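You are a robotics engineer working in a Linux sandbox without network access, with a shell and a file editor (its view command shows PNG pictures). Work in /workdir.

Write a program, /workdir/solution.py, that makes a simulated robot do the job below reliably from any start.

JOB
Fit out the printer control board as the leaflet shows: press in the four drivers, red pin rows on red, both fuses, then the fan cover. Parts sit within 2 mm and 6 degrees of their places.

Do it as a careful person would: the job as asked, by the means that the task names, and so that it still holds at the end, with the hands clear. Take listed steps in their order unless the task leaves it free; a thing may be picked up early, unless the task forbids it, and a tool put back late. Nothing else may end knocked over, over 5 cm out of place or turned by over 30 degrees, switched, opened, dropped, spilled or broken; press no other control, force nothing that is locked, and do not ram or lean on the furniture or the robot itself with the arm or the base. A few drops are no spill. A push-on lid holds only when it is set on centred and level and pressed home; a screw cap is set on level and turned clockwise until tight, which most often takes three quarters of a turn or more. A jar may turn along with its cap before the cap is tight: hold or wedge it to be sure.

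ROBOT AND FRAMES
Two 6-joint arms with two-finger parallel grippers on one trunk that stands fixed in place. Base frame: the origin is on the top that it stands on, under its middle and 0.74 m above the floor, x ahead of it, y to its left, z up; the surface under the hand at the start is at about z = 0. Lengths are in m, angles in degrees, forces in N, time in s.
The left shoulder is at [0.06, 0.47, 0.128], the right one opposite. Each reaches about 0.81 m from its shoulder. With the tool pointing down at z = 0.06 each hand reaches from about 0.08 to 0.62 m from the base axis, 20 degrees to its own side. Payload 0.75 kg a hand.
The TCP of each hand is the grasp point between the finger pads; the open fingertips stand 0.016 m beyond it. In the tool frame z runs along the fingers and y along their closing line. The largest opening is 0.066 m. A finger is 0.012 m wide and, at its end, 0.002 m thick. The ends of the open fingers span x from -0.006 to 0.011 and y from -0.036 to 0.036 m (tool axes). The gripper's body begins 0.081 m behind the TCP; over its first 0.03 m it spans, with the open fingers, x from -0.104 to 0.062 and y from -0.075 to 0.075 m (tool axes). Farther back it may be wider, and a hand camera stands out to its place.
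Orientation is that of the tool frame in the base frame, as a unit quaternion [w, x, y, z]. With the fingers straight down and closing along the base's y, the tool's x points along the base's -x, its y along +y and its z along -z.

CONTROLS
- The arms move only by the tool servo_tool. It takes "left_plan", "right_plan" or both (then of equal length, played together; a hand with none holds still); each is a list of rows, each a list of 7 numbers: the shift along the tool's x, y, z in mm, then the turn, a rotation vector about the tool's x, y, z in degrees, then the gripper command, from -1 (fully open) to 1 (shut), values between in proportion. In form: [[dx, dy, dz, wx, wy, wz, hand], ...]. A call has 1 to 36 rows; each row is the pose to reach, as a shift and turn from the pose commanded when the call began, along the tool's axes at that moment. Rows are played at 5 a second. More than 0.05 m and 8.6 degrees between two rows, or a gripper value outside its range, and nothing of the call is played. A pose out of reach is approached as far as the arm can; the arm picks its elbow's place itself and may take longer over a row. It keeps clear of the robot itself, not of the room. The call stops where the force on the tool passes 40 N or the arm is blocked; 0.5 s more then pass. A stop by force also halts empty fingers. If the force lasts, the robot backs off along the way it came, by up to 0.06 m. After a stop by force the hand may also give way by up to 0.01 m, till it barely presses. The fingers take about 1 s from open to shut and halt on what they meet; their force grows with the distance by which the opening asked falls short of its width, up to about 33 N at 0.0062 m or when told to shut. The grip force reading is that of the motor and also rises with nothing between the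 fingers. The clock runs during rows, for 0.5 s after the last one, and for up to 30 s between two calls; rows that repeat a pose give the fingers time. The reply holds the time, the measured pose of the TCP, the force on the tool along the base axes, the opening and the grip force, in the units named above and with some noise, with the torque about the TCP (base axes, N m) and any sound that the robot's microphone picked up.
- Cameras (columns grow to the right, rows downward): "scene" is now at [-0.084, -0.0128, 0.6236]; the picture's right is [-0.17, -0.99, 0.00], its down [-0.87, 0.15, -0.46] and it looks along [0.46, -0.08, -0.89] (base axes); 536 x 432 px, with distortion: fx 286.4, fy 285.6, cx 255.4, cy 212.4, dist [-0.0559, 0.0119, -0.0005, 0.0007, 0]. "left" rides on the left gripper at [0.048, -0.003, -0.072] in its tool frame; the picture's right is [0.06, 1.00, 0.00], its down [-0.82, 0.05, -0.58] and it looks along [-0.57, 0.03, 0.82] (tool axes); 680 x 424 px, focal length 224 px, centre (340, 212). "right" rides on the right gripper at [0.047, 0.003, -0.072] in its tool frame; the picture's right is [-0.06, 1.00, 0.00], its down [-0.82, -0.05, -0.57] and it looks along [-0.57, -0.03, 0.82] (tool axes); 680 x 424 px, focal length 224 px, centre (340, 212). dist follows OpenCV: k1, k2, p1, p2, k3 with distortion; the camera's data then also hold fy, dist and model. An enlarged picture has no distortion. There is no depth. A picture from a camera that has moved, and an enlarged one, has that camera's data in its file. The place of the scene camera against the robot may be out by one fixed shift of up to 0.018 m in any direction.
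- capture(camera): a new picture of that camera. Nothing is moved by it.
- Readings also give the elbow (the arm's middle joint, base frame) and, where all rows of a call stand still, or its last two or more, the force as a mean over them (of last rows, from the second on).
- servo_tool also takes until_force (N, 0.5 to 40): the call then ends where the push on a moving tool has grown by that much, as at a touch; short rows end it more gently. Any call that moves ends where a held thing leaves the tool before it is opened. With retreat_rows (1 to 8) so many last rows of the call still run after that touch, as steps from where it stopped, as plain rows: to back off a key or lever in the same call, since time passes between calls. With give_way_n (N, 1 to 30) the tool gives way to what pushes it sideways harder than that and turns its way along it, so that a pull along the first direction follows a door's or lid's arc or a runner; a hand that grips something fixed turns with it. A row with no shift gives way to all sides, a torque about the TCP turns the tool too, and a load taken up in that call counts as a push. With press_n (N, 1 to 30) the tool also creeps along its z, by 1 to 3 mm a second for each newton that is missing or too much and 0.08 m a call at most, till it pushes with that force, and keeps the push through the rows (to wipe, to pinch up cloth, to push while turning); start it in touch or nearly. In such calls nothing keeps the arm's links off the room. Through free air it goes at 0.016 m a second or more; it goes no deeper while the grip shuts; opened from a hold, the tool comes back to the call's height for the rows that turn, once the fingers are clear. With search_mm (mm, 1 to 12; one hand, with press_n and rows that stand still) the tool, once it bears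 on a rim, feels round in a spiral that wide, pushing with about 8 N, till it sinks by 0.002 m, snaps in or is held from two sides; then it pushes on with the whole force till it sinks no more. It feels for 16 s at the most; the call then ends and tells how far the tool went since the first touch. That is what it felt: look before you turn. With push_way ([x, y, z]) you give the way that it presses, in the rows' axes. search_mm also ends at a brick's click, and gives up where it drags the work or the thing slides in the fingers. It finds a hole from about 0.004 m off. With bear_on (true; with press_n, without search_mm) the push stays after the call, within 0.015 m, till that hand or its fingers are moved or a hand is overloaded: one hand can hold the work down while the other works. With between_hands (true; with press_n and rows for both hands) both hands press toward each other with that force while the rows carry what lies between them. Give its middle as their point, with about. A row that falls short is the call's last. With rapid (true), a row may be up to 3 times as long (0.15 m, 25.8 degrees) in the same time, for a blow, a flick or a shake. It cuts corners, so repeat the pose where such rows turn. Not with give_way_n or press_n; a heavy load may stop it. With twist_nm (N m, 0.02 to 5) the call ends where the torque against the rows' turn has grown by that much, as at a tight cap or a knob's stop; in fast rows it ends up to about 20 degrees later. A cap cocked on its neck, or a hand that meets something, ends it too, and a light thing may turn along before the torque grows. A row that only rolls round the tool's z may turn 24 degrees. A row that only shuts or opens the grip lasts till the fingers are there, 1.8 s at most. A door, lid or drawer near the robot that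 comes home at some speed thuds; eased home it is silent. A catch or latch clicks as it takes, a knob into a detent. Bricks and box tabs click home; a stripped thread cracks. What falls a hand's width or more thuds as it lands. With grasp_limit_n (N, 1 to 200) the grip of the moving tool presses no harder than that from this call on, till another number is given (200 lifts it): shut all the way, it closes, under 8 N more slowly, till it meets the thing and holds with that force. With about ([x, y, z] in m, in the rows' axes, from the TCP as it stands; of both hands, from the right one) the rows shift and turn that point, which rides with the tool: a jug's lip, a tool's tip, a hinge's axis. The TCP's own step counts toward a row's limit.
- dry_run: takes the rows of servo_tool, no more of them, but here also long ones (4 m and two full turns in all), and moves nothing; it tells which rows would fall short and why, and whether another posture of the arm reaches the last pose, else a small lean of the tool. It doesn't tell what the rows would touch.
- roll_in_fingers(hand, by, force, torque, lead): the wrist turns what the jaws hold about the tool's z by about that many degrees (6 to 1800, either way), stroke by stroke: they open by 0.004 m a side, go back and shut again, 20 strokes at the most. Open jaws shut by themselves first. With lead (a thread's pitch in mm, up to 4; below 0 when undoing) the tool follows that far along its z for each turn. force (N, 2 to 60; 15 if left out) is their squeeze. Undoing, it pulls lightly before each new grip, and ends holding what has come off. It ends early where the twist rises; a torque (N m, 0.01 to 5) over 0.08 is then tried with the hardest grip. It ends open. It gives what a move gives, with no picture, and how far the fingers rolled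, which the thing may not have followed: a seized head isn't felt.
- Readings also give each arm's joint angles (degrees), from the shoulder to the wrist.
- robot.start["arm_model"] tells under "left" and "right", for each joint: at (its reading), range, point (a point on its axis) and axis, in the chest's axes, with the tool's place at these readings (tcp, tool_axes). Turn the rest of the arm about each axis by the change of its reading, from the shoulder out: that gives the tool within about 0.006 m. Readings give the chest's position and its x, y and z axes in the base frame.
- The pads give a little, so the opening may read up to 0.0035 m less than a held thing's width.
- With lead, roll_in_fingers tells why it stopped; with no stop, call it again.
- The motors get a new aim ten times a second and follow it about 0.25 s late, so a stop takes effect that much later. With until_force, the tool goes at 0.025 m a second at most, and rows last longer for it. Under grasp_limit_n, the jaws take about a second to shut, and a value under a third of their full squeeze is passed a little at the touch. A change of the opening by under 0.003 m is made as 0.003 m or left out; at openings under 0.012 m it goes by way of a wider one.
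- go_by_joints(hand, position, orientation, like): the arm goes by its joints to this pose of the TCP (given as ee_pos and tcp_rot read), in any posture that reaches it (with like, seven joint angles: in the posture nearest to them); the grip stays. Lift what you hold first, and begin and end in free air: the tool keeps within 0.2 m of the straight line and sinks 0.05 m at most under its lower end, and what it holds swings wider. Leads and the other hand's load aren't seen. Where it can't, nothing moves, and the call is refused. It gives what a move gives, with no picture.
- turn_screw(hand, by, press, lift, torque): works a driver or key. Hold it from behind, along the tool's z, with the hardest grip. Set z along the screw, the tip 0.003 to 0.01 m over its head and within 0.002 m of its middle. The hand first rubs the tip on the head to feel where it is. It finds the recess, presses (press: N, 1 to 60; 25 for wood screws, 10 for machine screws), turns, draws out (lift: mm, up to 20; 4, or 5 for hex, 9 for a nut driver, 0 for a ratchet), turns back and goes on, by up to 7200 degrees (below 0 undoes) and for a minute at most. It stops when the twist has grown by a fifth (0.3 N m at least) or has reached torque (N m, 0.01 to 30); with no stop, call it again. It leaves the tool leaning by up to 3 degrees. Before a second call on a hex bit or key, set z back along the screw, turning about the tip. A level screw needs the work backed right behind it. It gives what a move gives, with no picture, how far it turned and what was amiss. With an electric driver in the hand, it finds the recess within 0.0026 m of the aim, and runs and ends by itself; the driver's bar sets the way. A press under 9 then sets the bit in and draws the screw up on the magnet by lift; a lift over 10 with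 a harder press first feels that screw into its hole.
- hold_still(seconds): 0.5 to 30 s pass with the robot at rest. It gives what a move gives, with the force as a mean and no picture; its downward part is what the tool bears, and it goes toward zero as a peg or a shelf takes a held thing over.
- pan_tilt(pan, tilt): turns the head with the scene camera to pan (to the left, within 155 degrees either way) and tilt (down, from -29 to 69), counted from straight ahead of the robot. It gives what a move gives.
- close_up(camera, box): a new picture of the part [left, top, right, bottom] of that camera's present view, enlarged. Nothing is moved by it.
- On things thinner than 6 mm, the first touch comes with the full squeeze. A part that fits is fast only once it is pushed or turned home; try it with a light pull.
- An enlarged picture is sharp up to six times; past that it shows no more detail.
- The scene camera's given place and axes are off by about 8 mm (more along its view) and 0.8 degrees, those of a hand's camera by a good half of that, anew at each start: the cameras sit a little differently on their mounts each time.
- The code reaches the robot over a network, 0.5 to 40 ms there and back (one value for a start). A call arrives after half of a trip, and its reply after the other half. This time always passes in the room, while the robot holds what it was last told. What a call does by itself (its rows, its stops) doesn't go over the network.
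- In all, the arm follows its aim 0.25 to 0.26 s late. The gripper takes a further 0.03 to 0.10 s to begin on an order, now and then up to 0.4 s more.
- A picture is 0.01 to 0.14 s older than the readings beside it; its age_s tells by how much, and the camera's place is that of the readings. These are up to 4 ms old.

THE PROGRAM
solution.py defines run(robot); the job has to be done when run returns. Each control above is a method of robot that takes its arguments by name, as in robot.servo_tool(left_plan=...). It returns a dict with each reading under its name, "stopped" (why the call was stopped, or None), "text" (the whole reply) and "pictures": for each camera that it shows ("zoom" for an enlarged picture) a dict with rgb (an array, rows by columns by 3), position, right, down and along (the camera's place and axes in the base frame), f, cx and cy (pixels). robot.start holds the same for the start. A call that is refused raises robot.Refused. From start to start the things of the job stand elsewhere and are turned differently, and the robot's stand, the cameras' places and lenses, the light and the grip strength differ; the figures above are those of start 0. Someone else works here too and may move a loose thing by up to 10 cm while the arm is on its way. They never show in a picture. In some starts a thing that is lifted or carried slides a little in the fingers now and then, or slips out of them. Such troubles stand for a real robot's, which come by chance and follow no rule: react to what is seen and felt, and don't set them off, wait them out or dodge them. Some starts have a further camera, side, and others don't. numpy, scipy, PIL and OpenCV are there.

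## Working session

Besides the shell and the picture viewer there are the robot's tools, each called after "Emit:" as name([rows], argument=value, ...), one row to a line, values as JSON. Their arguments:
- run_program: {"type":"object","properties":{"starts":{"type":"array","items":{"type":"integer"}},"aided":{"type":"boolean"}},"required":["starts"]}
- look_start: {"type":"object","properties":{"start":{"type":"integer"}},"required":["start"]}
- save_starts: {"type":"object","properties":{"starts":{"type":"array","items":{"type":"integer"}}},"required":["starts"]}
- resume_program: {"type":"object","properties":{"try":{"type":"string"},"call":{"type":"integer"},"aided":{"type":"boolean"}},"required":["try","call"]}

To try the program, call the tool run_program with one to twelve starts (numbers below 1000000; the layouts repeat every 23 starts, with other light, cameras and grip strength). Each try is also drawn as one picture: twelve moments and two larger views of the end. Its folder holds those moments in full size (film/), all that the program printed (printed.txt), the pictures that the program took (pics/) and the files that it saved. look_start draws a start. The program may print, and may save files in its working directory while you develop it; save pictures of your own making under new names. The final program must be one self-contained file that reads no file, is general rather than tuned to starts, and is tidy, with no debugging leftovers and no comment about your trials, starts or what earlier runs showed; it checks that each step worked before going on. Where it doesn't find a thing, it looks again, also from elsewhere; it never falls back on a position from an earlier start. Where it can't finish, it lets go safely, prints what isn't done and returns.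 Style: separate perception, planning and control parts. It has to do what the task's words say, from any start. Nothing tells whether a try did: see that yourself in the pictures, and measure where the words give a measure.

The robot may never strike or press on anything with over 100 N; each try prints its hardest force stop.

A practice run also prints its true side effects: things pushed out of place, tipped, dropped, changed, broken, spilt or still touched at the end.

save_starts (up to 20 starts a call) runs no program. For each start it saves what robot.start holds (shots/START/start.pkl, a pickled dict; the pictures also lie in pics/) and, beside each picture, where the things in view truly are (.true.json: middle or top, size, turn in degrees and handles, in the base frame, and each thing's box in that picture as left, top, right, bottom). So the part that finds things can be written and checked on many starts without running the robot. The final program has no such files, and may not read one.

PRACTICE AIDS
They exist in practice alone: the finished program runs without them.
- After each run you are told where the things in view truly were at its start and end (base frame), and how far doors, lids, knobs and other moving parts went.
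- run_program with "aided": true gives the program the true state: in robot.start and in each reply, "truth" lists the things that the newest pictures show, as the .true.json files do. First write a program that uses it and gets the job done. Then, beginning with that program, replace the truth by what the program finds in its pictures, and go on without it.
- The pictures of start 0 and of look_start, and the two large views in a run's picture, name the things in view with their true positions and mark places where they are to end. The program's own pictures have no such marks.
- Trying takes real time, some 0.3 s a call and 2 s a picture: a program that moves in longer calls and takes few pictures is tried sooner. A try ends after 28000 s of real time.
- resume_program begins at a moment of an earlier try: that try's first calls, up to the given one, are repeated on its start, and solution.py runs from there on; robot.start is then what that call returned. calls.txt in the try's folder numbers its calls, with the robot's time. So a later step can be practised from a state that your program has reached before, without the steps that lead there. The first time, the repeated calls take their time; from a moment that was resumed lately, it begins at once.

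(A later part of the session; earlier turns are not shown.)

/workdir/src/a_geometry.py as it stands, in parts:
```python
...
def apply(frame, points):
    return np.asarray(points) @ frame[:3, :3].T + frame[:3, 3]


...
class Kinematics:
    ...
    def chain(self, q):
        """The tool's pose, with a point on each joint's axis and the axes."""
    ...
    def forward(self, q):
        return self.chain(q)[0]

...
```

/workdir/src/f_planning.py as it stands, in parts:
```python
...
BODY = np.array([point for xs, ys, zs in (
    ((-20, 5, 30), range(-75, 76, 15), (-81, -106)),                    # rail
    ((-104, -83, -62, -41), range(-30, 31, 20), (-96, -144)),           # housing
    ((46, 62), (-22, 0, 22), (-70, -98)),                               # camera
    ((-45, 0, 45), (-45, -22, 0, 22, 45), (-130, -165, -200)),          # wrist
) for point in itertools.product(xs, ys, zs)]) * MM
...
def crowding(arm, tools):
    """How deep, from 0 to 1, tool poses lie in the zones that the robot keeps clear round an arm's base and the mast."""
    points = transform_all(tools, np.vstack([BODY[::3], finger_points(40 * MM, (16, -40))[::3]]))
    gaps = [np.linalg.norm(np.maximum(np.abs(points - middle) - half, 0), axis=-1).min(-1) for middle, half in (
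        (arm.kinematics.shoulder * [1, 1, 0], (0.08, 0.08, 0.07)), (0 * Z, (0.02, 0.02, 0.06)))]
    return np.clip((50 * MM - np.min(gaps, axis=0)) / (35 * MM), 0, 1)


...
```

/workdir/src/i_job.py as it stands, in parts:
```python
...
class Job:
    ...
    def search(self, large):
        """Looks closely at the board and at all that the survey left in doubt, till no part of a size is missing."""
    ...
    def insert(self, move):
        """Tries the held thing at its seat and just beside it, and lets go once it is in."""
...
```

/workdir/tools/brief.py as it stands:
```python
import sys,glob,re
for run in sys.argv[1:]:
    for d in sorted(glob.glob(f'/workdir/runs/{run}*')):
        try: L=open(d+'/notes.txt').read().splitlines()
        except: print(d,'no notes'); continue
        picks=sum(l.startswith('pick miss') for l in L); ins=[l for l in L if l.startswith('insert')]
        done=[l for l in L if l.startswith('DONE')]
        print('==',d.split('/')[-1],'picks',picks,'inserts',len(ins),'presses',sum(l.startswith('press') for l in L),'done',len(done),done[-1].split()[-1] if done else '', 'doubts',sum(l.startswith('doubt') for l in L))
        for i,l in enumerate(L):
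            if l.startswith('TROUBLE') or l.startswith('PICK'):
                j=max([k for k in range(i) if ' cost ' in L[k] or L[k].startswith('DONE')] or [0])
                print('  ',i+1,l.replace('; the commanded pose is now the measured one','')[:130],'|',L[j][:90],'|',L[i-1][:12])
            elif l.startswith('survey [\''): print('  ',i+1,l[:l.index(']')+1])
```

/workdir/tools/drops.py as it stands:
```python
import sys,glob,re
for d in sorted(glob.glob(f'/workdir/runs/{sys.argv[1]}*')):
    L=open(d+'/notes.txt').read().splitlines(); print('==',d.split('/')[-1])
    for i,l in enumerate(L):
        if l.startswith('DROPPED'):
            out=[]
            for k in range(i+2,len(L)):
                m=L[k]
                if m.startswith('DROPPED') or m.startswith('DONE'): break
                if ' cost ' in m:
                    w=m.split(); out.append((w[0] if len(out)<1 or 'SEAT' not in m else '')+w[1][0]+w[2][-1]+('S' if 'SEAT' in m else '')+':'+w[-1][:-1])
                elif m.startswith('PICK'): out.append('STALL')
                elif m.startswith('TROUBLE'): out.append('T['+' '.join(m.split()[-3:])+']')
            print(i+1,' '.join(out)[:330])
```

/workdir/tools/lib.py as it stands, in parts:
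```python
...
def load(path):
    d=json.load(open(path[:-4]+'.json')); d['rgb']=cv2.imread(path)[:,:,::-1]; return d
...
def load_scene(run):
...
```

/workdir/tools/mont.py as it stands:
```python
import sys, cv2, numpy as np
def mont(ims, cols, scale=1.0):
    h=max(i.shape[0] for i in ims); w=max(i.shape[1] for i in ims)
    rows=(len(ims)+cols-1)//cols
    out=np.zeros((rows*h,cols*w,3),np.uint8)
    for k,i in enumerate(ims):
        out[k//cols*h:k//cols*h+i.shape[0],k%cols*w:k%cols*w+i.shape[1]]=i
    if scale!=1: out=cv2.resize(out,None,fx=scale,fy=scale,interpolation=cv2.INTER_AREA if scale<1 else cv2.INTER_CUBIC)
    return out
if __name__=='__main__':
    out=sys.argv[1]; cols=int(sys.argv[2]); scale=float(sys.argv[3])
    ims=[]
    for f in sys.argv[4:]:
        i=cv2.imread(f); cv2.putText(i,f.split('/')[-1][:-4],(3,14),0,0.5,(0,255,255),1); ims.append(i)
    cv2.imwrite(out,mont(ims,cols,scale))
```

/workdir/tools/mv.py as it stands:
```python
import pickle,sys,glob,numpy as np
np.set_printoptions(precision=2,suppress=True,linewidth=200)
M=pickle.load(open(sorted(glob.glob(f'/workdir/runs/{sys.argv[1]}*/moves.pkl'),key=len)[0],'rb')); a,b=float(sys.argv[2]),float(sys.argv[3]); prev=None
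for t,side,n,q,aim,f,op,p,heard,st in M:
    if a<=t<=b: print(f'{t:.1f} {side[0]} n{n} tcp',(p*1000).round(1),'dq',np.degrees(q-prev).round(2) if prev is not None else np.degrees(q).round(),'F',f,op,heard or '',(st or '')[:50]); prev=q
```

```bash
cd /workdir; python3 tools/drops.py 047 | cut -c1-300; python3 tools/brief.py 047 | grep -v 'test drop' | cut -c1-200
```

```text
== 047_start46
8 whD(407,-222,7.5;114,105)r0:3.7 whD(322,-378,7.5;0,105)r0:2.4 r0S:1.1
33 whD(355,-339,11.0;-1,0)r0S:1.3
96 puD(297,-406,7.5;38,105)r0:2.4 r0S:1.1
148 grD(330,-82,31.7;-1,1)r0:2.2 r0S:1.1
185 reF(390,-72,2.2;97,87)r0S:4.4
194 reF(262,-164,2.2;1,87)r0S:2.9
227 blF(329,97,2.2;-2,87)l0S:3.4
236 blF(315,97,2.2;-159,87)r0S:2.9
283 faC(203,9,29.0;-169,180)r2:5.1 r0S:1.9
300 faC(262,-358,29.0;-74,180)r2:5.1 r0S:1.9 STALL faC(414,-383,25.4;32,90)r0:2.7 faC(410,-231,35.7;140,1)r0:2.1 r0S:1.1
== 047_start50
16 whD(379,-163,11.0;20,0)r0S:1.2
25 
83 puD(450,-183,9.9;93,105)r1:6.5 puD(401,-171,9.9;180,105)r1:4.3 STALL puD(402,-172,10.1;179,105)r1:5.8 STALL puD(402,-172,9.9;179,105)r1:6.5 puD(360,-200,9.9;-40,105)r1:4.3 r0S:1.1
147 grD(270,-230,7.5;179,105)r0:2.4 r0S:1.1
249 reF(189,3,9.4;43,180)r0:6.0
258 reF(218,-32,2.2;35,87)r0:4.9 l0S:3.6 T[where it was] T[cannot be reached] T[cannot be reached] T[cannot be reached] faC(196,188,24.0;-75,90)l0:1.0 l0S:8.4 T[the measured one]
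== 047_start54
8 whD(340,-319,7.5;168,105)r0:2.4 r0S:1.1
25 whD(382,-409,7.5;-141,105)r0:2.5 r0S:1.1
96 puD(132,-66,7.5;38,105)r0:2.4 r0S:1.1
140 grD(345,-348,11.0;-0,0)r0S:1.1 T[where it was] r0S:1.1
179 reF(300,-309,2.2;17,87)r0:4.1 r0S:2.9
196 reF(414,-282,2.2;8,87)r0:4.1 r0S:2.9
237 blF(305,-116,13.3;141,85)r0:6.7 STALL blF(304,-115,12.9;142,88)l0:7.2
267 blF(172,-20,2.2;120,87)r0S:3.4
300 faC(262,135,29.0;37,180)l2:5.1 r0S:1.9
317 faC(347,-75,37.8;178,18)r0:2.1 r0S:1.1
== 047_start58
16 faC(271,44,29.0;119,0)l0:1.0 r0S:1.1
33 
254 puD(314,-399,7.5;-11,105)r0:2.4 r0S:1.1
291 grD(38,-122,7.5;94,105)r0:2.4 T[where it was] T[was not found] T[was not found] T[was not found] T[was not found] T[was not found]
== 047_start46 picks 30 inserts 8 presses 9 done 7 2178.8 doubts 1
   315 PICK STALLED 86.711 51.474 | faC(411,-381,24.0;-51,90) right grip0 tilt -50->40 to SEAT cost 1.98 | cover 86.711
== 047_start50 picks 22 inserts 6 presses 15 done 4 1381.9 doubts 1
   76 PICK WIDTH 0.019 | puD(281,-380,11.0;-1,0) right grip0 tilt 12->12 to SEAT cost 1.12 | pick miss op
   99 PICK WIDTH 0.014 | puD(401,-171,9.9;180,105) right grip1 tilt 57->-50 to puD(400,-170,12.3;-120,14) cost 4.37 | pick miss op
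   105 PICK WIDTH 0.014 | puD(402,-172,10.1;179,105) right grip1 tilt 57->-50 to puD(390,-240,12.3;-100,14) cost 5.8 | pick miss op
   295 TROUBLE 1673.5 the red fuse is not where it was | reF(149,-41,2.2;-0,87) left grip0 tilt -35->52 to SEAT cost 3.67 | after [ 1.49
   297 TROUBLE 1717.7 the red fuse cannot be reached | reF(149,-41,2.2;-0,87) left grip0 tilt -35->52 to SEAT cost 3.67 | survey [] fa
   299 TROUBLE 1765.6 the red fuse cannot be reached | reF(149,-41,2.2;-0,87) left grip0 tilt -35->52 to SEAT cost 3.67 | survey [] re
   301 TROUBLE 1813.6 the red fuse cannot be reached | reF(149,-41,2.2;-0,87) left grip0 tilt -35->52 to SEAT cost 3.67 | survey [] fa
   314 TROUBLE 1929.2 the left arm stopped: stopped in row 8 (left hand): the force on the tool passed its limit at 45 N (the readings ar | reF(68,25,2.2;113,87) left grip0 tilt -43->44 to SEAT cost 8
== 047_start54 picks 29 inserts 7 presses 44 done 7 1864.9 doubts 1
   144 TROUBLE 992.8 the green driver is not where it was | grD(345,-348,11.0;-0,0) right grip0 tilt 16->16 to SEAT cost 1.17 | grD(345,-348
   245 PICK STALLED 17.077 0.0 | blF(305,-116,13.3;141,85) right grip0 tilt 30->31 to blF(280,-380,2.2;80,87) cost 6.75 | cover 17.077
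== 047_start58 picks 10 inserts 2 presses 32 done 3 1422.7 doubts 172
   296 TROUBLE 1529.3 the green driver is not where it was | grD(38,-122,7.5;94,105) right grip0 tilt -33->58 to grD(290,-330,12.3;60,14) cost 2.47 | grD(38,-122,
   334 survey ['green driver']
   335 TROUBLE 1845.7 the green driver was not found | grD(38,-122,7.5;94,105) right grip0 tilt -33->58 to grD(290,-330,12.3;60,14) cost 2.47 | survey ['gre
   364 survey ['green driver']
   365 TROUBLE 2151.7 the green driver was not found | grD(38,-122,7.5;94,105) right grip0 tilt -33->58 to grD(290,-330,12.3;60,14) cost 2.47 | survey ['gre
   400 survey ['green driver']
   401 TROUBLE 2495.3 the green driver was not found | grD(38,-122,7.5;94,105) right grip0 tilt -33->58 to grD(290,-330,12.3;60,14) cost 2.47 | survey ['gre
   434 survey ['green driver']
   435 TROUBLE 2779.0 the green driver was not found | grD(38,-122,7.5;94,105) right grip0 tilt -33->58 to grD(290,-330,12.3;60,14) cost 2.47 | survey ['gre
   471 survey ['green driver']
   472 TROUBLE 3103.4 the green driver was not found | grD(38,-122,7.5;94,105) right grip0 tilt -33->58 to grD(290,-330,12.3;60,14) cost 2.47 | survey ['gre
```

```bash
cd /workdir; tail -22 runs/047_start54/notes.txt | cut -c1-170; echo; sed -n 33,70p runs/047_start58/notes.txt | grep -v '^held\|^again\|^cover\|^pick\|^take' | cut -c1-170; grep -h '^left' runs/047*/notes.txt runs/044*/notes.txt | awk '{printf "%.1f ", $2}'
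```

```text
press [323.57 -72.72  62.99] [-0.03 -0.06 -0.06 -0.07] 16 True 0.0 [-0.1   0.04 -0.07]
left 1.631
board 0.85 223 [-0.54 -0.15 -0.14] [ 0.2  -0.06  0.03]
stands [0.47 0.01 0.21] [-0.02 -0.48  0.01]
board 0.82 173 [-0.55 -0.33 -0.08] [ 0.15 -0.03  0.02]
stands [ 0.55 -0.03  0.34] [ 0.03 -0.5  -0.07]
press [324.74 -75.72  62.93] [-0.13 -0.04 -0.04 -0.14] 16 True 0.0 [-0.09  0.03 -0.14]
left 1.368
board 0.84 221 [-0.39 -0.53  0.03] [ 0.2  -0.05  0.03]
stands [0.46 0.03 0.27] [-0.02 -0.55 -0.01]
board 0.84 185 [-0.6  -0.2  -0.24] [ 0.11 -0.03  0.03]
stands [ 0.56 -0.02  0.22] [ 0.09 -0.47 -0.06]
press [322.89 -73.34  63.02] [-0.07 -0.08 -0.08 -0.07] 16 True 0.0 [-0.08 -0.02 -0.07]
left 1.68
board 0.87 336 [-0.46 -0.32 -0.4 ] [ 0.19 -0.08 -0.07]
stands [0.39 0.07 0.24] [ 0.   -0.63  0.11]
board 0.84 193 [-0.59 -0.25 -0.04] [ 0.17 -0.02  0.01]
stands [ 0.48 -0.01  0.3 ] [ 0.02 -0.53 -0.02]
press [325.26 -74.14  62.8 ] [-0.04 -0.06 -0.06 -0.08] 16 True 0.0 [-0.01 -0.02 -0.08]
left 1.255
board 0.82 225 [-0.54 -0.22 -0.04] [ 0.24 -0.05 -0.01]
stands [0.52 0.04 0.21] [-0.06 -0.53 -0.01]

DROPPED white driver [330.52  12.55  67.21]
TROUBLE 349.0 test drop
doubt [313.16 -32.86  22.  ]
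doubt [313.16 -32.86  22.  ]
doubt [130.93 185.08   0.  ]
doubt [313.16 -32.86  12.  ]
survey [] blF(182,-214,2.2;118,87) puD(457,-182,7.5;116,105) grD(66,-124,7.5;92,105) reF(475,-115,2.2;11,87) whD(136,-78,7.5;-12,105) faC(149,170,29.0;-180,0) whD(330,14,
board 0.92 603 [-1.04  0.37  0.11] [ 0.3  -0.35  0.07]
stands [0.   0.08 1.43] [ 0.2  -0.05  2.07]
press [330.24  15.05  36.  ] [-0.1  -1.31 -1.41 -1.41] 16 True 0.0 [-0.    0.64 -1.41]
left -0.623
board 0.91 602 [-1.25  0.57 -0.27] [ 0.31 -0.34  0.06]
stands [-0.08 -0.02  0.33] [ 0.09 -0.19  2.01]
DONE white driver 474.0
whD(136,-78,7.5;-12,105) left grip0 tilt 49->-42 to whD(150,-40,12.3;140,14) cost 2.68
down [ 0.75  0.   -0.86]
whD(151,-40,11.0;140,0) left grip0 tilt 12->12 to SEAT cost 1.12
board 0.88 468 [-0.04  1.53 -0.59] [-0.1  -0.09  0.06]
board 0.86 298 [ 0.06  1.68 -0.62] [-0.12  0.02  0.04]
miss [0. 0. 0.] 0.849
insert [0. 0. 0.] [-0.6  -0.61  2.35] None
board 0.89 627 [ 0.06 -1.11 -0.55] [ 0.29  0.01 -0.04]
stands [-0.29  0.3   3.21] [-0.14 -0.22  0.19]
press [331.61 -17.48  37.06] [-0.08 -0.28 -1.19 -1.19] 16 True 0.0 [-0.48 -0.4  -1.19]
left 1.316
-0.3 0.1 -0.8 -0.8 -1.1 -1.5 0.3 -0.0 0.1 0.1 1.5 1.3 1.3 1.6 1.5 1.3 1.4 1.6 1.4 1.4 1.6 1.2 0.7 0.9 1.0 0.8 0.2 0.6 -0.0 1.2 1.3 1.3 1.6 1.4 1.5 1.6 1.5 1.6 1.3 1.6 1.7 1.6 1.7 1.7 1.8 1.9 1.6 1.6 1.3 1.9 1.6 1.5 1.7 1.7 1.8 1.6 1.4 1.5 1.5 1.5 1.6 1.4 1.7 1.3 -0.6 1.3 1.2 1.7 1.3 1.6 1.4 1.4 1.5 1.3 1.7 1.5 1.6 1.3 1.3 1.4 1.2 1.4 1.7 1.4 1.7 1.4 1.3 1.3 1.3 1.4 1.4 1.3 1.5 1.2 0.8 1.1 -0.4 -0.5 -0.6 -0.2 -1.2 -1.2 -0.6 -0.7 -0.6 -0.4 -1.2 -0.9 -0.5 1.1 1.2 0.5 0.0 -0.3 -0.1 1.1 -0.0 -0.2 -0.7 -0.9 -1.0 -1.6 -0.1 -0.3 -0.4 -0.3 -0.5 -1.3 -0.9 0.3 -0.7 -0.8 -0.8 -1.0 -1.8 -1.7 -0.1 
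```

```bash
cd /workdir; sed -n 276,296p runs/047_start50/notes.txt | grep -v '^again\|^cover\|^pick' | cut -c1-170; sed -n 302,314p runs/047_start50/notes.txt | cut -c1-170; echo; sed -n 283,300p runs/047_start58/notes.txt | cut -c1-200; ls runs/047_start58/film
```

```text
board 0.84 222 [-1.51 -0.66  0.52] [-0.28 -0.09  0.29]
held 0.018 0.75 [-0.11  0.    0.06] [ 0.02 -0.04 -0.01]
board 0.76 138 [-0.75  0.02  0.32] [-0.26  0.02  0.19]
miss [0. 0. 0.] 0.374
insert [0. 0. 0.] [-0.01 -0.35  5.55] [-0.09 -0.48  5.45] [-0.45 -0.59  5.04] None
held 0.018 0.728 [-0.19  0.06  0.04] [-0.06 -0.07  0.48]
board 0.81 201 [-1.4  -0.65  0.49] [-0.27 -0.07  0.2 ]
held 0.018 0.786 [ 0.02 -0.01 -0.09] [-0.02 -0.01  0.15]
board 0.69 140 [-0.63  0.13  0.28] [-0.27  0.09  0.2 ]
miss [0. 0. 0.] 0.357
insert [0. 0. 0.] [-0.55  0.8   5.54] [-0.63  0.77  5.53] [-1.11  0.61  5.33] None
held 0.018 0.713 [-0.24  0.04  0.04] [-0.02 -0.64  0.21]
board 0.82 213 [-1.41 -0.46  0.3 ] [-0.33 -0.02  0.32]
held 0.018 0.747 [-0.08 -0.02  0.02] [-0.02 -0.4   0.31]
board 0.65 118 [-0.54  0.01  0.02] [-0.26 -0.04  0.22]
miss [1.2 0.  0. ] 0.218
insert [0. 0. 0.] [ 1.51 -0.27  2.75] None
held 0.018 0.581 [-0.03 -0.05 -0.03] [ 0.03  0.12 -0.31]
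after [ 1.49 -0.36  2.79] [-0.37  0.06  0.12]
TROUBLE 1673.5 the red fuse is not where it was
survey [] faC(196,188,24.0;92,90) blF(387,71,4.0;178,91) reF(70,20,2.2;114,87)
survey [] reF(68,25,2.2;113,87) faC(196,188,24.0;-75,90) blF(387,72,3.9;168,92)
faC(196,188,24.0;-75,90) left grip0 tilt -2->-2 to faC(150,210,24.0;60,90) cost 1.05
again 0.481 0.197
take 0.822 [0.82 0.82 0.82] [-0.51  0.56 -0.71] [ 0.05 -0.26  0.12]
cover 155.06 129.345 [0.11 0.06 0.19] 1881.7
pick miss opening 0.039
held 0.039 0.876 [ 0.32  0.09 -0.05] [-0.14 -0.05 -0.19]
held 0.039 0.851 [ 0.04 -0.08 -0.02] [ 0.06 -0.01 -0.  ]
down [-0.35  0.18 -0.65]
reF(68,25,2.2;113,87) left grip0 tilt -43->44 to SEAT cost 8.41
TRAVEL OFF (0.011811114602042599, 2.9480256292587717) [0.06 0.04 0.06]
again 3.38 1.131
TROUBLE 1929.2 the left arm stopped: stopped in row 8 (left hand): the force on the tool passed its limit at 45 N (the readings are from after the stop) (hand on the robo

stands [0.66 0.11 2.  ] [ 0.21  0.14 -0.32]
DONE purple driver 1422.7
grD(66,-124,7.5;93,105) right grip0 tilt -9->-9 to grD(240,-350,7.5;20,105) cost 3.76
again 4.683 0.381
take 0.762 [0.76 0.76 0.76] [ 0.05  0.31 -0.53] [0.1  0.01 0.22]
cover 34.651 48.603 [2.39 1.13 0.48] 1443.0
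pick miss opening 0.013
held 0.013 0.946 [ 0.33 -0.29 -0.02] [ 0.22  0.04 -0.97]
DROPPED green driver [  67.14 -114.66   54.1 ]
TROUBLE 1454.2 test drop
doubt [130.67 184.61   0.  ]
survey [] blF(183,-214,2.2;118,87) reF(476,-115,2.2;11,87) grD(38,-122,7.5;94,105) faC(149,170,29.0;-180,0)
grD(38,-122,7.5;94,105) right grip0 tilt -33->58 to grD(290,-330,12.3;60,14) cost 2.47
TROUBLE 1529.3 the green driver is not where it was
doubt [130.55 185.23   0.  ]
doubt [422.75 242.47   0.  ]
doubt [422.75 242.47   0.  ]
doubt [365.29 241.81   0.  ]
00_0s.png
01_57s.png
02_162s.png
03_272s.png
04_451s.png
05_709s.png
06_1077s.png
07_1329s.png
08_1641s.png
09_2043s.png
10_2804s.png
11_3117s.png
```

View /workdir/runs/047_start58/film.png

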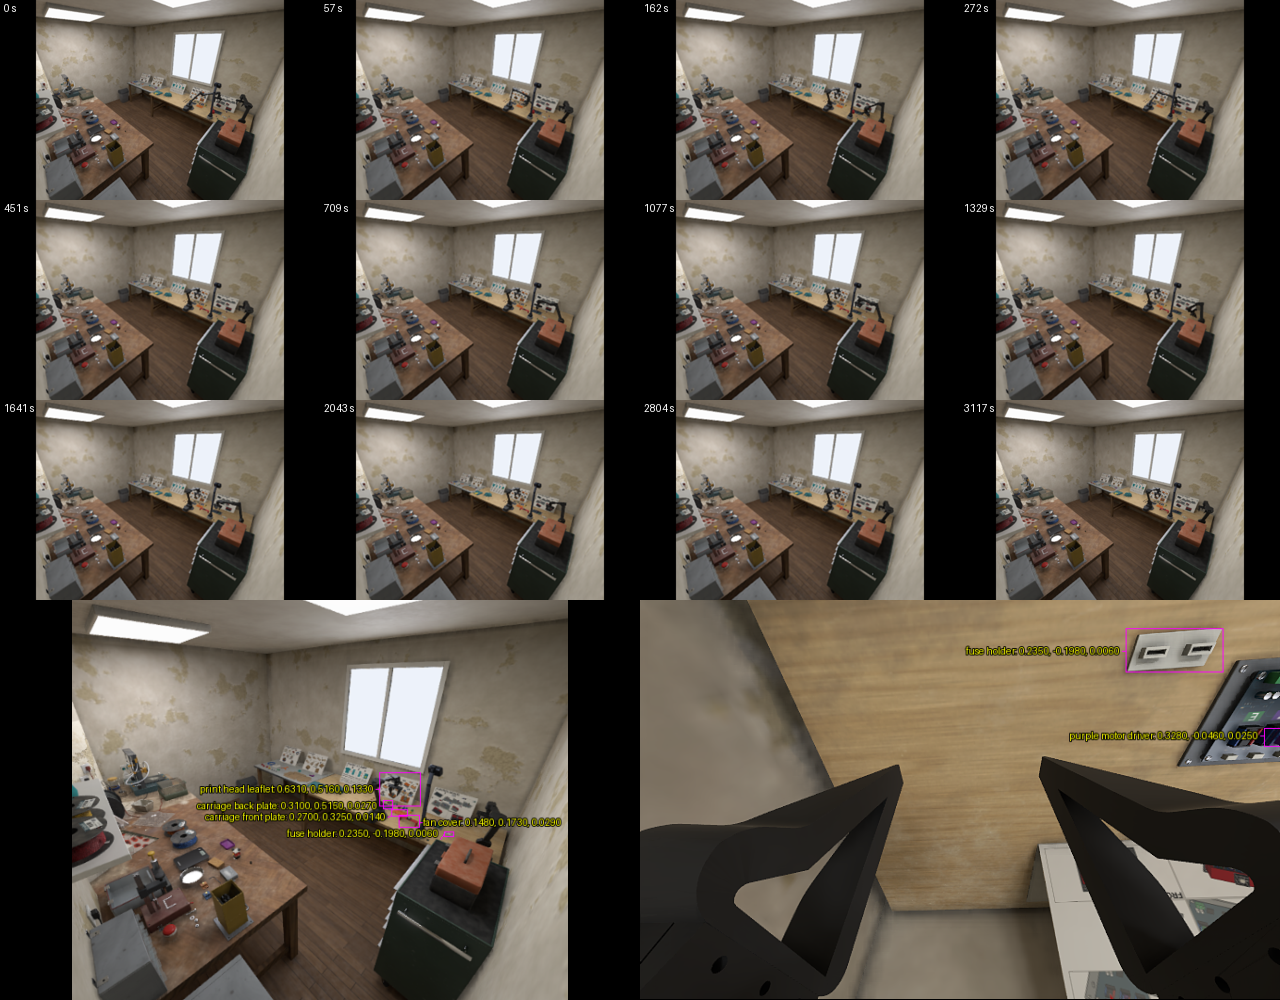

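```bash
cd /workdir; cat > tools/at.py <<'E'
import sys,re,glob,os,cv2
sys.path.insert(0,'/workdir/tools')
from mont import mont
d='/workdir/runs/'+sys.argv[1]; t0,t1=map(float,sys.argv[2:4]); kind=sys.argv[4] if len(sys.argv)>4 else ''
ims=[]
for l in open(d+'/calls.txt'):
    w=l.split()
    if t0<=float(w[1])<=t1 and w[3] in ('capture','close_up'):
        for f in glob.glob(f'{d}/pics/{int(w[0]):03d}_*.png'):
            if kind and not re.search(kind,f): continue
            i=cv2.imread(f); cv2.putText(i,os.path.basename(f)[:-4]+' '+w[1],(3,18),0,0.6,(0,255,255),2); ims.append(i)
print(len(ims)); cv2.imwrite('/workdir/v/a.png',mont(ims[:12],3 if len(ims)>4 else 2,0.66 if len(ims)>4 else 1))
E
python3 tools/at.py 047_start58 1520 1560 'left|right'; ls runs/047_start58/pics | wc -l
```

```text
2
2330
```

View /workdir/v/a.png

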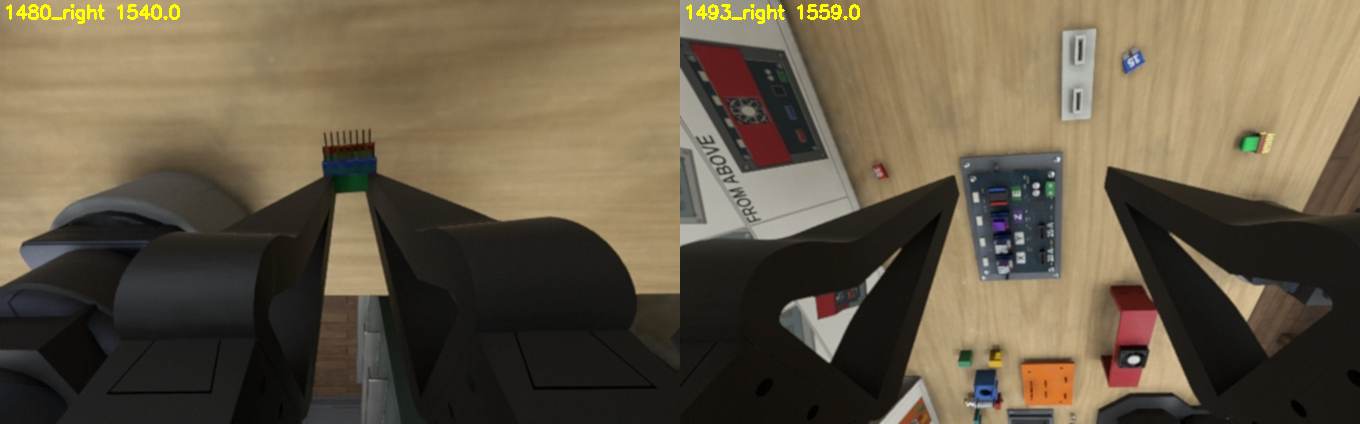

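```bash
cd /workdir; cat runs/047_start58/pics/1480_right.json | head -c 500; echo; sed -n 1478,1482p runs/047_start58/calls.txt; python3 tools/mv.py 047_start58 1440 1460 | cut -c1-150 | head -20; grep -c . runs/047_start58/calls.txt; ls runs/047_start58/pics | sort -n | tail -2
```

```text
{"position": [0.079, -0.117, 0.1433], "right": [-0.0669, -0.997, -0.0405], "down": [-0.8964, 0.0422, 0.4411], "along": [-0.4381, 0.0658, -0.8965], "f": 224.4, "cx": 340.0, "cy": 212.0, "age_s": 0.116}
1478 1537.4 s close_up
1479 1540.0 s servo_tool
1480 1540.0 s capture
1481 1542.2 s servo_tool
1482 1542.2 s capture
1440.2 r n1 tcp [  50.2 -118.9   17.1] dq [ 98.  13. 117. -12.  50. -74.] F [ 2.4 -7.1  3.8] 0.0264  
1440.9 r n1 tcp [  50.1 -118.8   17.1] dq [-0.03  0.   -0.01  0.08 -0.02 -0.04] F [ 0.6 -4.6  4.8] 0.0264  
1441.6 r n1 tcp [  50.1 -118.8   17.1] dq [-0.01  0.11 -0.17  0.05  0.26 -0.08] F [ 0.1 -6.9  6. ] 0.0264  
1442.3 r n1 tcp [  50.1 -118.7   17.1] dq [-0.    0.01 -0.01 -0.   -0.   -0.  ] F [-0.1 -8.2  7.2] 0.0262  
1443.0 r n1 tcp [  50.1 -118.5   17.2] dq [ 0.03  0.03 -0.05 -0.04  0.04  0.03] F [ 1.  -6.1 10.3] 0.0259  
1444.0 r n1 tcp [  50.4 -118.7   17.2] dq [ 0.01  0.03 -0.05 -0.11  0.16  0.08] F [-0.3  0.2  0.3] 0.0264  
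1445.3 r n2 tcp [  50.7 -118.2   17.4] dq [ 0.01  0.02 -0.04 -0.18 -0.05  0.01] F [ 0.  -2.1  0.3] 0.013  
1447.4 r n8 tcp [  51.  -116.3   63.4] dq [-0.05 -4.93 -3.63  1.08  8.36 -1.91] F [ 0.6 -0.6 -5.9] 0.013  
1449.5 r n4 tcp [  51.2 -115.6   64.4] dq [-0.01 -0.08 -0.12 -0.07  0.05 -0.11] F [-0.5 -0.8  0.5] 0.013  
1450.2 r n1 tcp [  51.3 -115.5   64.5] dq [-0.01 -0.   -0.02 -0.01  0.   -0.01] F [-0.4 -3.6 -0.4] 0.013  
1451.8 r n2 tcp [  52.1 -115.1   65. ] dq [-0.05 -0.03 -0.05 -0.16  0.02 -0.05] F [-0.2 -1.9 -1.8] 0.0655  
1452.5 r n1 tcp [  52.1 -114.9   65.1] dq [ 0.    0.01 -0.03 -0.02  0.    0.06] F [ 0.4 -2.8 -1.8] 0.0655  
1454.2 r n2 tcp [  52.8 -114.4   65.7] dq [-0.2   0.05 -0.22  0.18  0.19 -0.42] F [-0.1 -4.8 -2. ] 0.0  
1454.9 r n1 tcp [  53.3 -114.2   65.8] dq [-0.09  0.   -0.03  0.01 -0.01 -0.1 ] F [ 0.8 -5.2 -1.5] 0.0  
1456.6 r n2 tcp [  53.5 -114.    66.1] dq [-0.07 -0.01 -0.06  0.07  0.04 -0.21] F [ 0.2 -4.6 -1.1] 0.066  
1457.3 l n1 tcp [267.9 419.5 199.8] dq [-112.96  -35.63    9.5    15.91   25.46   65.85] F [-5.   1.3 -2.3] 0.066  
1458.2 l n2 tcp [268.3 419.5 199.4] dq [-0.01  0.12 -0.01  0.05 -0.05 -0.01] F [-3.8  0.8 -3.1] 0.066  
2483
2548_zoom.json
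2548_zoom.png
```

```bash
cd /workdir; cat > tools/at.py <<'E'
import sys,re,glob,os,cv2
sys.path.insert(0,'/workdir/tools')
from mont import mont
d='/workdir/runs/'+sys.argv[1]; t0,t1=map(float,sys.argv[2:4]); kind=sys.argv[4] if len(sys.argv)>4 else ''
ims=[]; F=sorted((f for f in glob.glob(d+'/pics/*.png') if '/000_' not in f),key=lambda f:int(os.path.basename(f).split('_')[0]))
C=[l.split() for l in open(d+'/calls.txt')]; C=[w for w in C if w[3] in ('capture','close_up')]
print(len(F),len(C))
for w,f in zip(C,F):
    if t0<=float(w[1])<=t1 and (not kind or re.search(kind,os.path.basename(f))):
        i=cv2.imread(f); cv2.putText(i,os.path.basename(f)[:-4]+' '+w[1],(3,18),0,0.6,(0,255,255),2); ims.append(i)
print(len(ims)); cv2.imwrite('/workdir/v/a.png',mont(ims[:12],3 if len(ims)>4 else 2,0.66 if len(ims)>4 else 1))
E
python3 tools/at.py 047_start58 1520 1560 'left|right'; ls runs/047_start58/pics | sort -n | sed -n '1500,1530p' | grep png | tr '\n' ' '
```

```text
1162 1162
8
1902_zoom.png 1904_left.png 1905_zoom.png 1907_left.png 1908_zoom.png 1913_right.png 1914_zoom.png 1918_left.png 1919_zoom.png 1921_left.png 1922_zoom.png 1926_right.png 1927_zoom.png 1932_left.png 1933_zoom.png 1939_left.png 
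```

View /workdir/v/a.png

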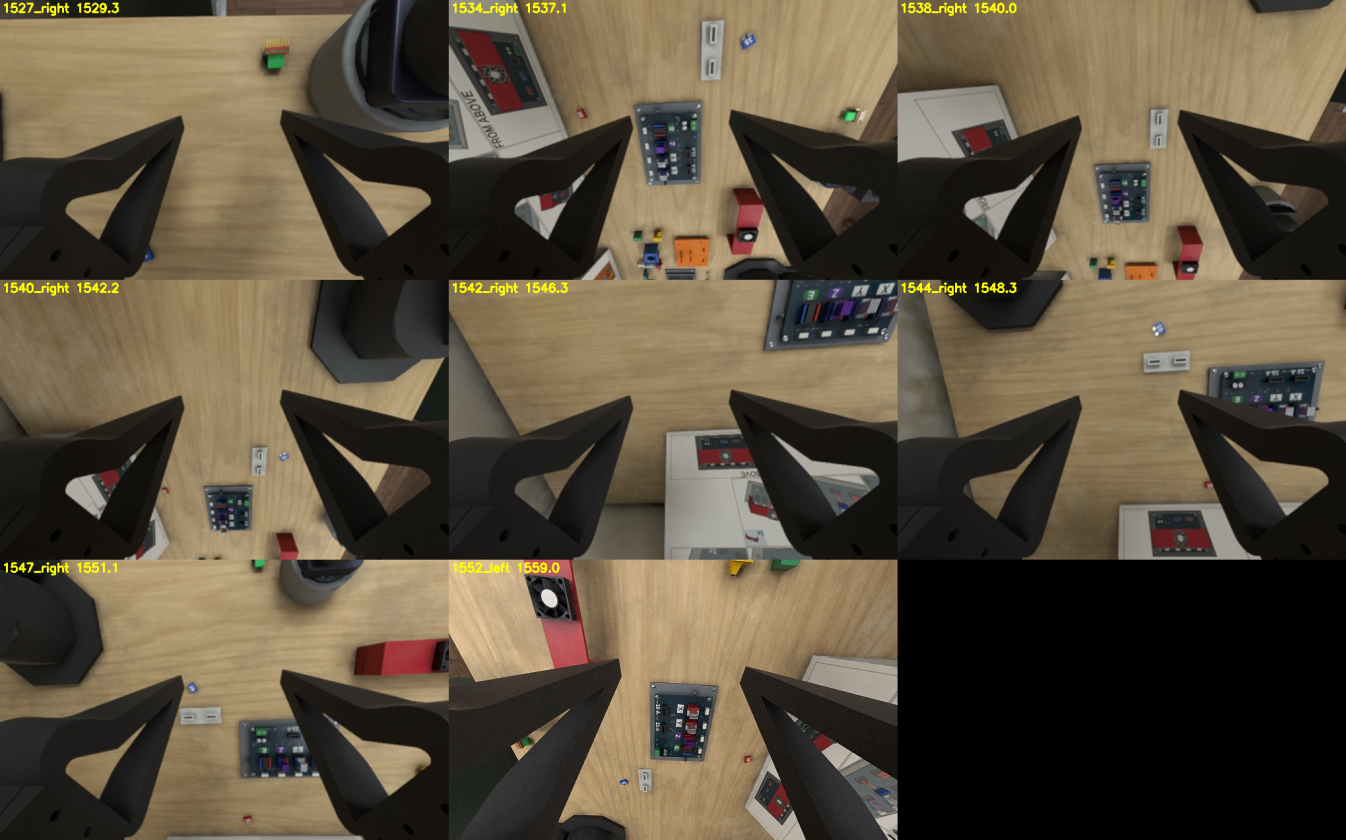

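```bash
cd /workdir; python3 tools/at.py 047_start50 1655 1675 ; python3 tools/mv.py 047_start50 1656 1675 | cut -c1-150 | tail -14
```

```text
574 574
4
1657.3 l n1 tcp [294.6  67.3  38.1] dq [-45.  53.  55. -39. 111. 131.] F [ 4.7 -4.5 -1.7] 0.0181  
1658.4 l n2 tcp [294.6  66.9  38.5] dq [-0.01  0.02 -0.1  -0.07  0.05 -0.04] F [-2.6  3.1 -1.6] 0.0282  
1661.3 l n12 tcp [295.4  66.6  83.7] dq [ 0.   -3.17 -2.88 -1.22  4.78 -3.96] F [ 2.3 -2.  -3.5] 0.0282  
1662.0 l n1 tcp [295.5  66.7  83.9] dq [-0.   -0.07  0.05  0.08 -0.02  0.06] F [ 1.8 -0.3 -0.3] 0.0282  
1663.4 l n2 tcp [295.7  66.9  83.9] dq [ 0.01 -0.01 -0.01  0.05  0.    0.01] F [ 1.3 -1.6 -0.4] 0.0659  
1671.2 l n36 tcp [285.4  67.9 104.3] dq [ -12.16  -23.85   24.8    31.04  -31.   -237.59] F [ 7.3 -9.1  0.6] 0.0659  
1673.5 l n9 tcp [286.4  70.4  86.5] dq [ -2.18  -3.08   8.16   5.68 -10.65 -41.53] F [-0.3  1.8  1.2] 0.0659  
1674.4 r n1 tcp [ 266.8 -420.4  200.6] dq [ 75.85 -50.4   37.05  -2.81  10.66 167.38] F [-4.3 -1.9 -2.1] 0.0659  
```

View /workdir/v/a.png

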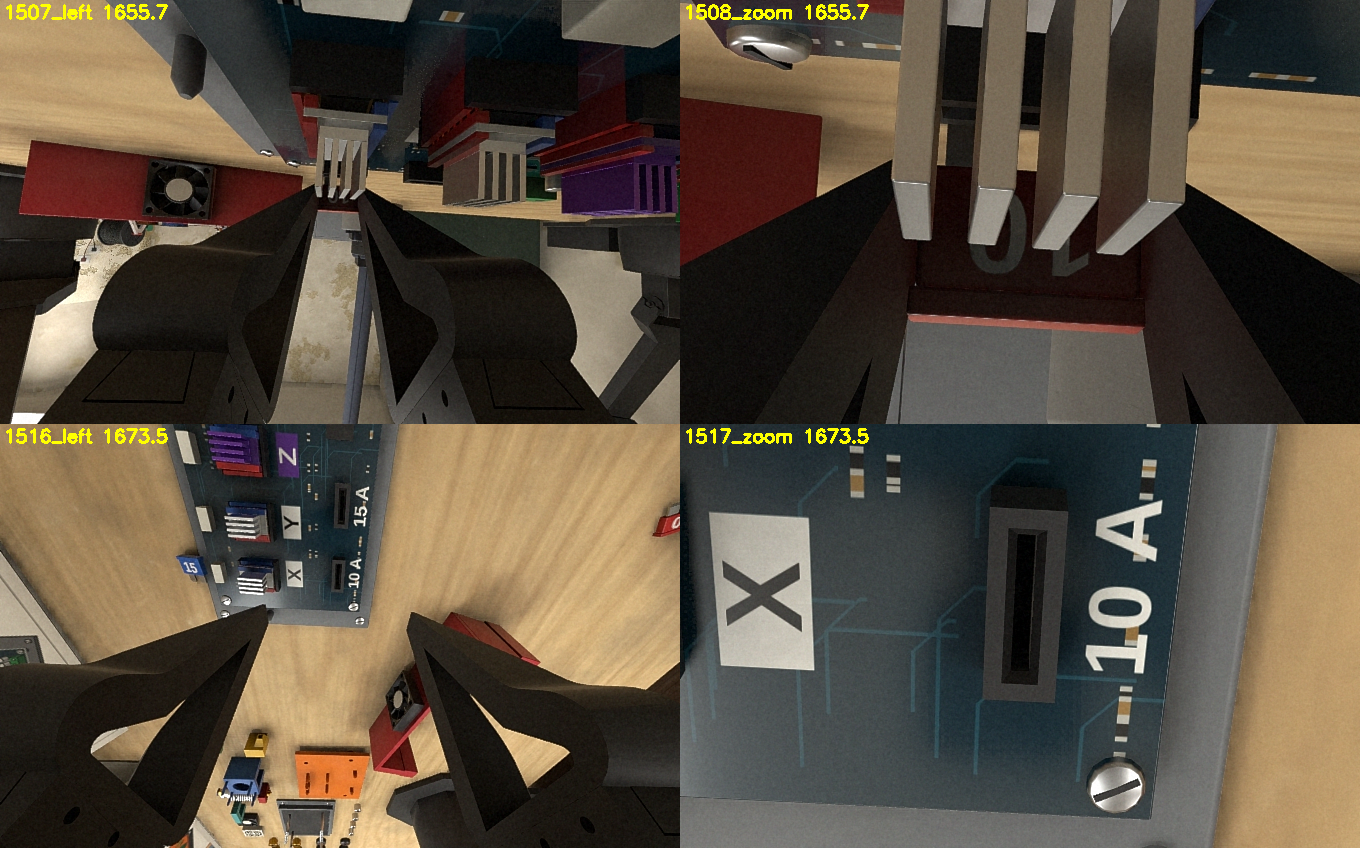

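```bash
cd /workdir; awk '$2>1640 && $2<1662' runs/047_start50/calls.txt | tr '\n' ';'; python3 tools/mv.py 047_start50 1645 1658 | cut -c1-150; cat > solution.py <<'E'
import numpy as np, cv2
from scipy.spatial.transform import Rotation
def run(robot):
    ims=[]
    def look(name):
        r=robot.close_up(camera='left',box=[250,110,430,222]); im=r['pictures']['zoom']['rgb'][:,:,::-1].copy()
        cv2.putText(im,name,(3,20),0,0.7,(0,255,255),2); cv2.imwrite(f'x{len(ims)}.png',im); ims.append(im)
        print(name,r['t'],r['left_ee_pos'],r['left_opening'],r['left_wrist_force'],[(t['name'],t.get('middle'),t.get('turn')) for t in r.get('truth',[]) if 'red' in t['name']])
        return r
    r=look('start')
    print([t for t in r.get('truth',[]) if 'red' in t['name']])
    w,x,y,z=r['left_tcp_rot']; up=Rotation.from_quat([x,y,z,w]).as_matrix()[2]
    robot.servo_tool(left_plan=[[0,0,0,0,0,0,0.15]]*2); look('open')
    for k in range(4):
        robot.servo_tool(left_plan=[[*(up*6).tolist(),0,0,0,0.15]]*2); look(f'up{k}')
E
```

```text
1422 1640.5 s servo_tool;1423 1641.3 s servo_tool;1424 1642.0 s servo_tool;1425 1642.7 s servo_tool;1426 1643.4 s servo_tool;1427 1643.5 s capture;1428 1643.5 s close_up;1429 1644.2 s servo_tool;1430 1646.5 s servo_tool;1431 1646.6 s capture;1432 1646.6 s close_up;1433 1647.3 s close_up;1434 1647.3 s close_up;1435 1649.6 s servo_tool;1436 1649.6 s capture;1437 1649.6 s close_up;1438 1650.5 s close_up;1439 1650.5 s close_up;1440 1651.3 s servo_tool;1441 1652.1 s servo_tool;1442 1652.8 s servo_tool;1443 1653.5 s servo_tool;1444 1654.2 s servo_tool;1445 1655.0 s servo_tool;1446 1655.7 s servo_tool;1447 1655.7 s capture;1448 1655.7 s close_up;1449 1657.3 s servo_tool;1450 1658.4 s servo_tool;1451 1661.3 s servo_tool;1646.5 l n9 tcp [298.1  65.5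  71.6] dq [-45.  52.  52. -41. 115. 129.] F [-0.2 -0.1 -3.6] 0.0181  
1649.6 l n8 tcp [294.3  65.5  45.2] dq [-0.4   0.78  3.3   1.3  -4.02  2.75] F [ 2.3 -1.8  2.1] 0.0181  
1651.3 l n1 tcp [294.8  66.5  44.4] dq [ 0.01 -0.02  0.07  0.37 -0.02 -0.42] F [-4.1  4.1 -0.4] 0.0181  
1652.1 l n1 tcp [294.9  66.7  44.3] dq [-0.01  0.02 -0.04  0.11  0.05  0.08] F [ 3.6 -4.  -0.7] 0.0181  
1652.8 l n1 tcp [295.   66.7  44.3] dq [ 0.01 -0.   -0.    0.   -0.02  0.  ] F [-3.9  3.3 -2. ] 0.0181  
1653.5 l n1 tcp [295.   66.6  44.4] dq [ 0.01 -0.03  0.02 -0.02 -0.05  0.1 ] F [ 2.7 -4.  -0.7] 0.0181  
1654.2 l n1 tcp [295.1  66.7  44.2] dq [ 0.    0.03 -0.01  0.04  0.01 -0.01] F [-2.4  2.2  2.3] 0.0181  
1655.0 l n1 tcp [295.3  66.8  42.7] dq [-0.    0.13  0.01  0.1  -0.13  0.03] F [ 0.3 -0.5  2.4] 0.0181  
1655.7 l n1 tcp [294.5  67.   38.6] dq [ 0.03  0.57  0.01 -0.23  0.01 -0.04] F [-5.4  6.5  1.1] 0.0181  
1657.3 l n1 tcp [294.6  67.3  38.1] dq [-0.01  0.05 -0.02  0.1   0.01  0.05] F [ 4.7 -4.5 -1.7] 0.0181  
```

Emit:
resume_program(try="runs/047_start50", call=1449, aided=true)

```text
start 50: the program crashed; ended at 1657 s after 1 calls; force stops 0; side effects: fuse red is still touched; picture: runs/048_start50/film.png
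truly, at the start (base frame, m): white motor driver middle [0.187, -0.239, 0.008], turned 58.0 degrees; white motor driver middle [0.409, -0.21, 0.008], turned -5.0 degrees; purple motor driver middle [0.427, 0.119, 0.008], turned -91.0 degrees; green motor driver middle [0.226, 0.019, 0.008], turned -131.0 degrees; red blade fuse middle [0.196, -0.049, 0.002], turned 132.0 degrees; blue blade fuse middle [0.377, 0.071, 0.006], turned 4.0 degrees; fan cover middle [0.186, 0.186, 0.024], turned 75.0 degrees; yellow air duct middle [0.364, 0.281, 0.011], turned -90.0 degrees; fuse holder middle [0.235, -0.148, 0.006], turned -90.0 degrees; green air duct middle [0.42, 0.291, 0.011], turned -90.0 degrees; control board leaflet middle [0.598, 0.057, 0.133], turned -94.0 degrees; fan shroud middle [0.39, 0.36, 0.023], turned -90.0 degrees; carriage front plate middle [0.27, 0.375, 0.014], turned -90.0 degrees; hot end middle [0.403, 0.425, 0.011], turned -90.0 degrees; hot end clamp middle [0.425, 0.49, 0.013], turned -90.0 degrees
truly, at the end (base frame, m): white motor driver middle [0.328, 0.068, 0.025], turned -92.0 degrees; white motor driver middle [0.328, 0.036, 0.025], turned -90.0 degrees; purple motor driver middle [0.328, 0.004, 0.025], turned -91.0 degrees; green motor driver middle [0.328, -0.028, 0.025], turned -90.0 degrees; red blade fuse middle [0.272, 0.066, 0.026], turned 90.0 degrees; blue blade fuse middle [0.377, 0.071, 0.006], turned 4.0 degrees; fan cover middle [0.186, 0.186, 0.024], turned 75.0 degrees; fuse holder middle [0.235, -0.148, 0.006], turned -90.0 degrees; yellow air duct middle [0.364, 0.281, 0.011], turned -90.0 degrees; green air duct middle [0.42, 0.291, 0.011], turned -90.0 degrees; control board leaflet middle [0.6, 0.056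, 0.133], turned -93.0 degrees; carriage front plate middle [0.27, 0.375, 0.014], turned -90.0 degrees; fan shroud middle [0.39, 0.36, 0.023], turned -90.0 degrees; hot end middle [0.403, 0.425, 0.011], turned -90.0 degrees; hot end clamp middle [0.425, 0.49, 0.013], turned -90.0 degrees
Traceback (most recent call last):
  File "solution.py", line 10, in run
    r=look('start')
  File "solution.py", line 8, in look
    print(name,r['t'],r['left_ee_pos'],r['left_opening'],r['left_wrist_force'],[(t['name'],t.get('middle'),t.get('turn')) for t in r.get('truth',[]) if 'red' in t['name']])
               ~^^^^^
KeyError: 't'
```

```bash
cd /workdir; python3 tools/mv.py 047_start50 1905 1930 | cut -c1-150; cat > dev/mast.py <<'E'
exec(open('/workdir/tools/lib.py').read())
sc,arms=load_scene('047_start50@1929'); a=arms[1]
M=pickle.load(open('runs/047_start50/moves.pkl','rb'))
for m in M:
    if 1915<m[0]<1928 and m[1]=='left':
        T,pts,ax=a.kinematics.chain(m[3]+a.offsets); B=apply(T,BODY); r=np.linalg.norm(B[:,:2],axis=1); i=r.argmin()
        Tr=a.kinematics.forward(m[3]); Br=apply(Tr,BODY); rr=np.linalg.norm(Br[:,:2],axis=1)
        print(m[0],T[:3,3]*1000,'nearest',BODY[i]*1000,B[i]*1000,round(r[i]*1000),'read',round(rr.min()*1000),'joints r',np.linalg.norm(pts[:,:2],axis=1)*1000,crowding(a,T),m[9] and 'STOP')
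print(sc.board[:3,3], T[:3,:3])
E
python3 dev/mast.py; python3 tools/at.py 047_start50 1910 1930 'left'
```

```text
1920.4 l n23 tcp [73.4 41.7 60. ] dq [-97.   7. 128.  70.  26.  79.] F [ 6.6 10.   9. ] 0.0638  
1922.3 l n3 tcp [73.5 41.8 59.5] dq [ 0.01  0.08 -0.01 -0.03  0.02  0.6 ] F [ 8.6 17.6  5.9] 0.0637  
1923.2 l n1 tcp [74.1 41.8 59.5] dq [ 0.08 -0.01 -0.03 -0.13  0.01  0.19] F [1.1 8.  4.3] 0.0646  
1925.0 l n2 tcp [74.1 41.9 59.6] dq [-0.07  0.01  0.01  0.06  0.17 -0.07] F [ 0.2 -0.6 -0.3] 0.0275  
1927.0 l n8 tcp [70.1 35.1 42.7] dq [ -0.68   3.61   0.64  14.91  -0.37 -16.68] F [0.7 8.9 7.8] 0.0264  stopped in row 8 (left hand): the force on the
1928.4 l n4 tcp [71.9 35.7 83.6] dq [  0.07  -6.04  -2.3  -19.01   2.07  21.38] F [ 0.8 -1.4 -5.8] 0.0275  
1929.9 r n1 tcp [ 267.8 -422.7  200.9] dq [113.73 -31.99  -4.4  -72.27  56.89 -69.47] F [-3.1  0.2 -1.6] 0.0659  
1920.4 [73.42 41.69 59.99] nearest [ 30.  75. -81.] [ -8.06  39.49 140.25] 40 read 41 joints r [473.7  473.7  377.53 165.89 165.89 165.89] 0.35185348998168 None
1922.3 [73.53 41.78 59.45] nearest [ 30.  75. -81.] [ -8.48  39.79 139.18] 41 read 41 joints r [473.7  473.7  377.14 165.75 165.75 165.75] 0.3489063081490188 None
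1923.2 [74.08 41.76 59.55] nearest [ 30.  75. -81.] [ -7.97  39.66 139.23] 40 read 41 joints r [473.7  473.7  377.18 165.64 165.64 165.64] 0.3328976330088925 None
1925.0 [74.15 41.93 59.57] nearest [ 30.  75. -81.] [ -8.07  39.73 139.08] 41 read 41 joints r [473.7  473.7  377.14 165.67 165.67 165.67] 0.32916285182222277 None
1927.0 [70.12 35.09 42.74] nearest [ 30.  75. -81.] [-11.9   35.96 122.48] 38 read 36 joints r [473.7  473.7  359.11 164.21 164.21 164.21] 0.5608862790204617 STOP
[0.32 0.02 0.  ] [[ 0.32 -0.9   0.29]
 [-0.63 -0.43 -0.64]
 [ 0.71  0.02 -0.71]]
574 574
1
```

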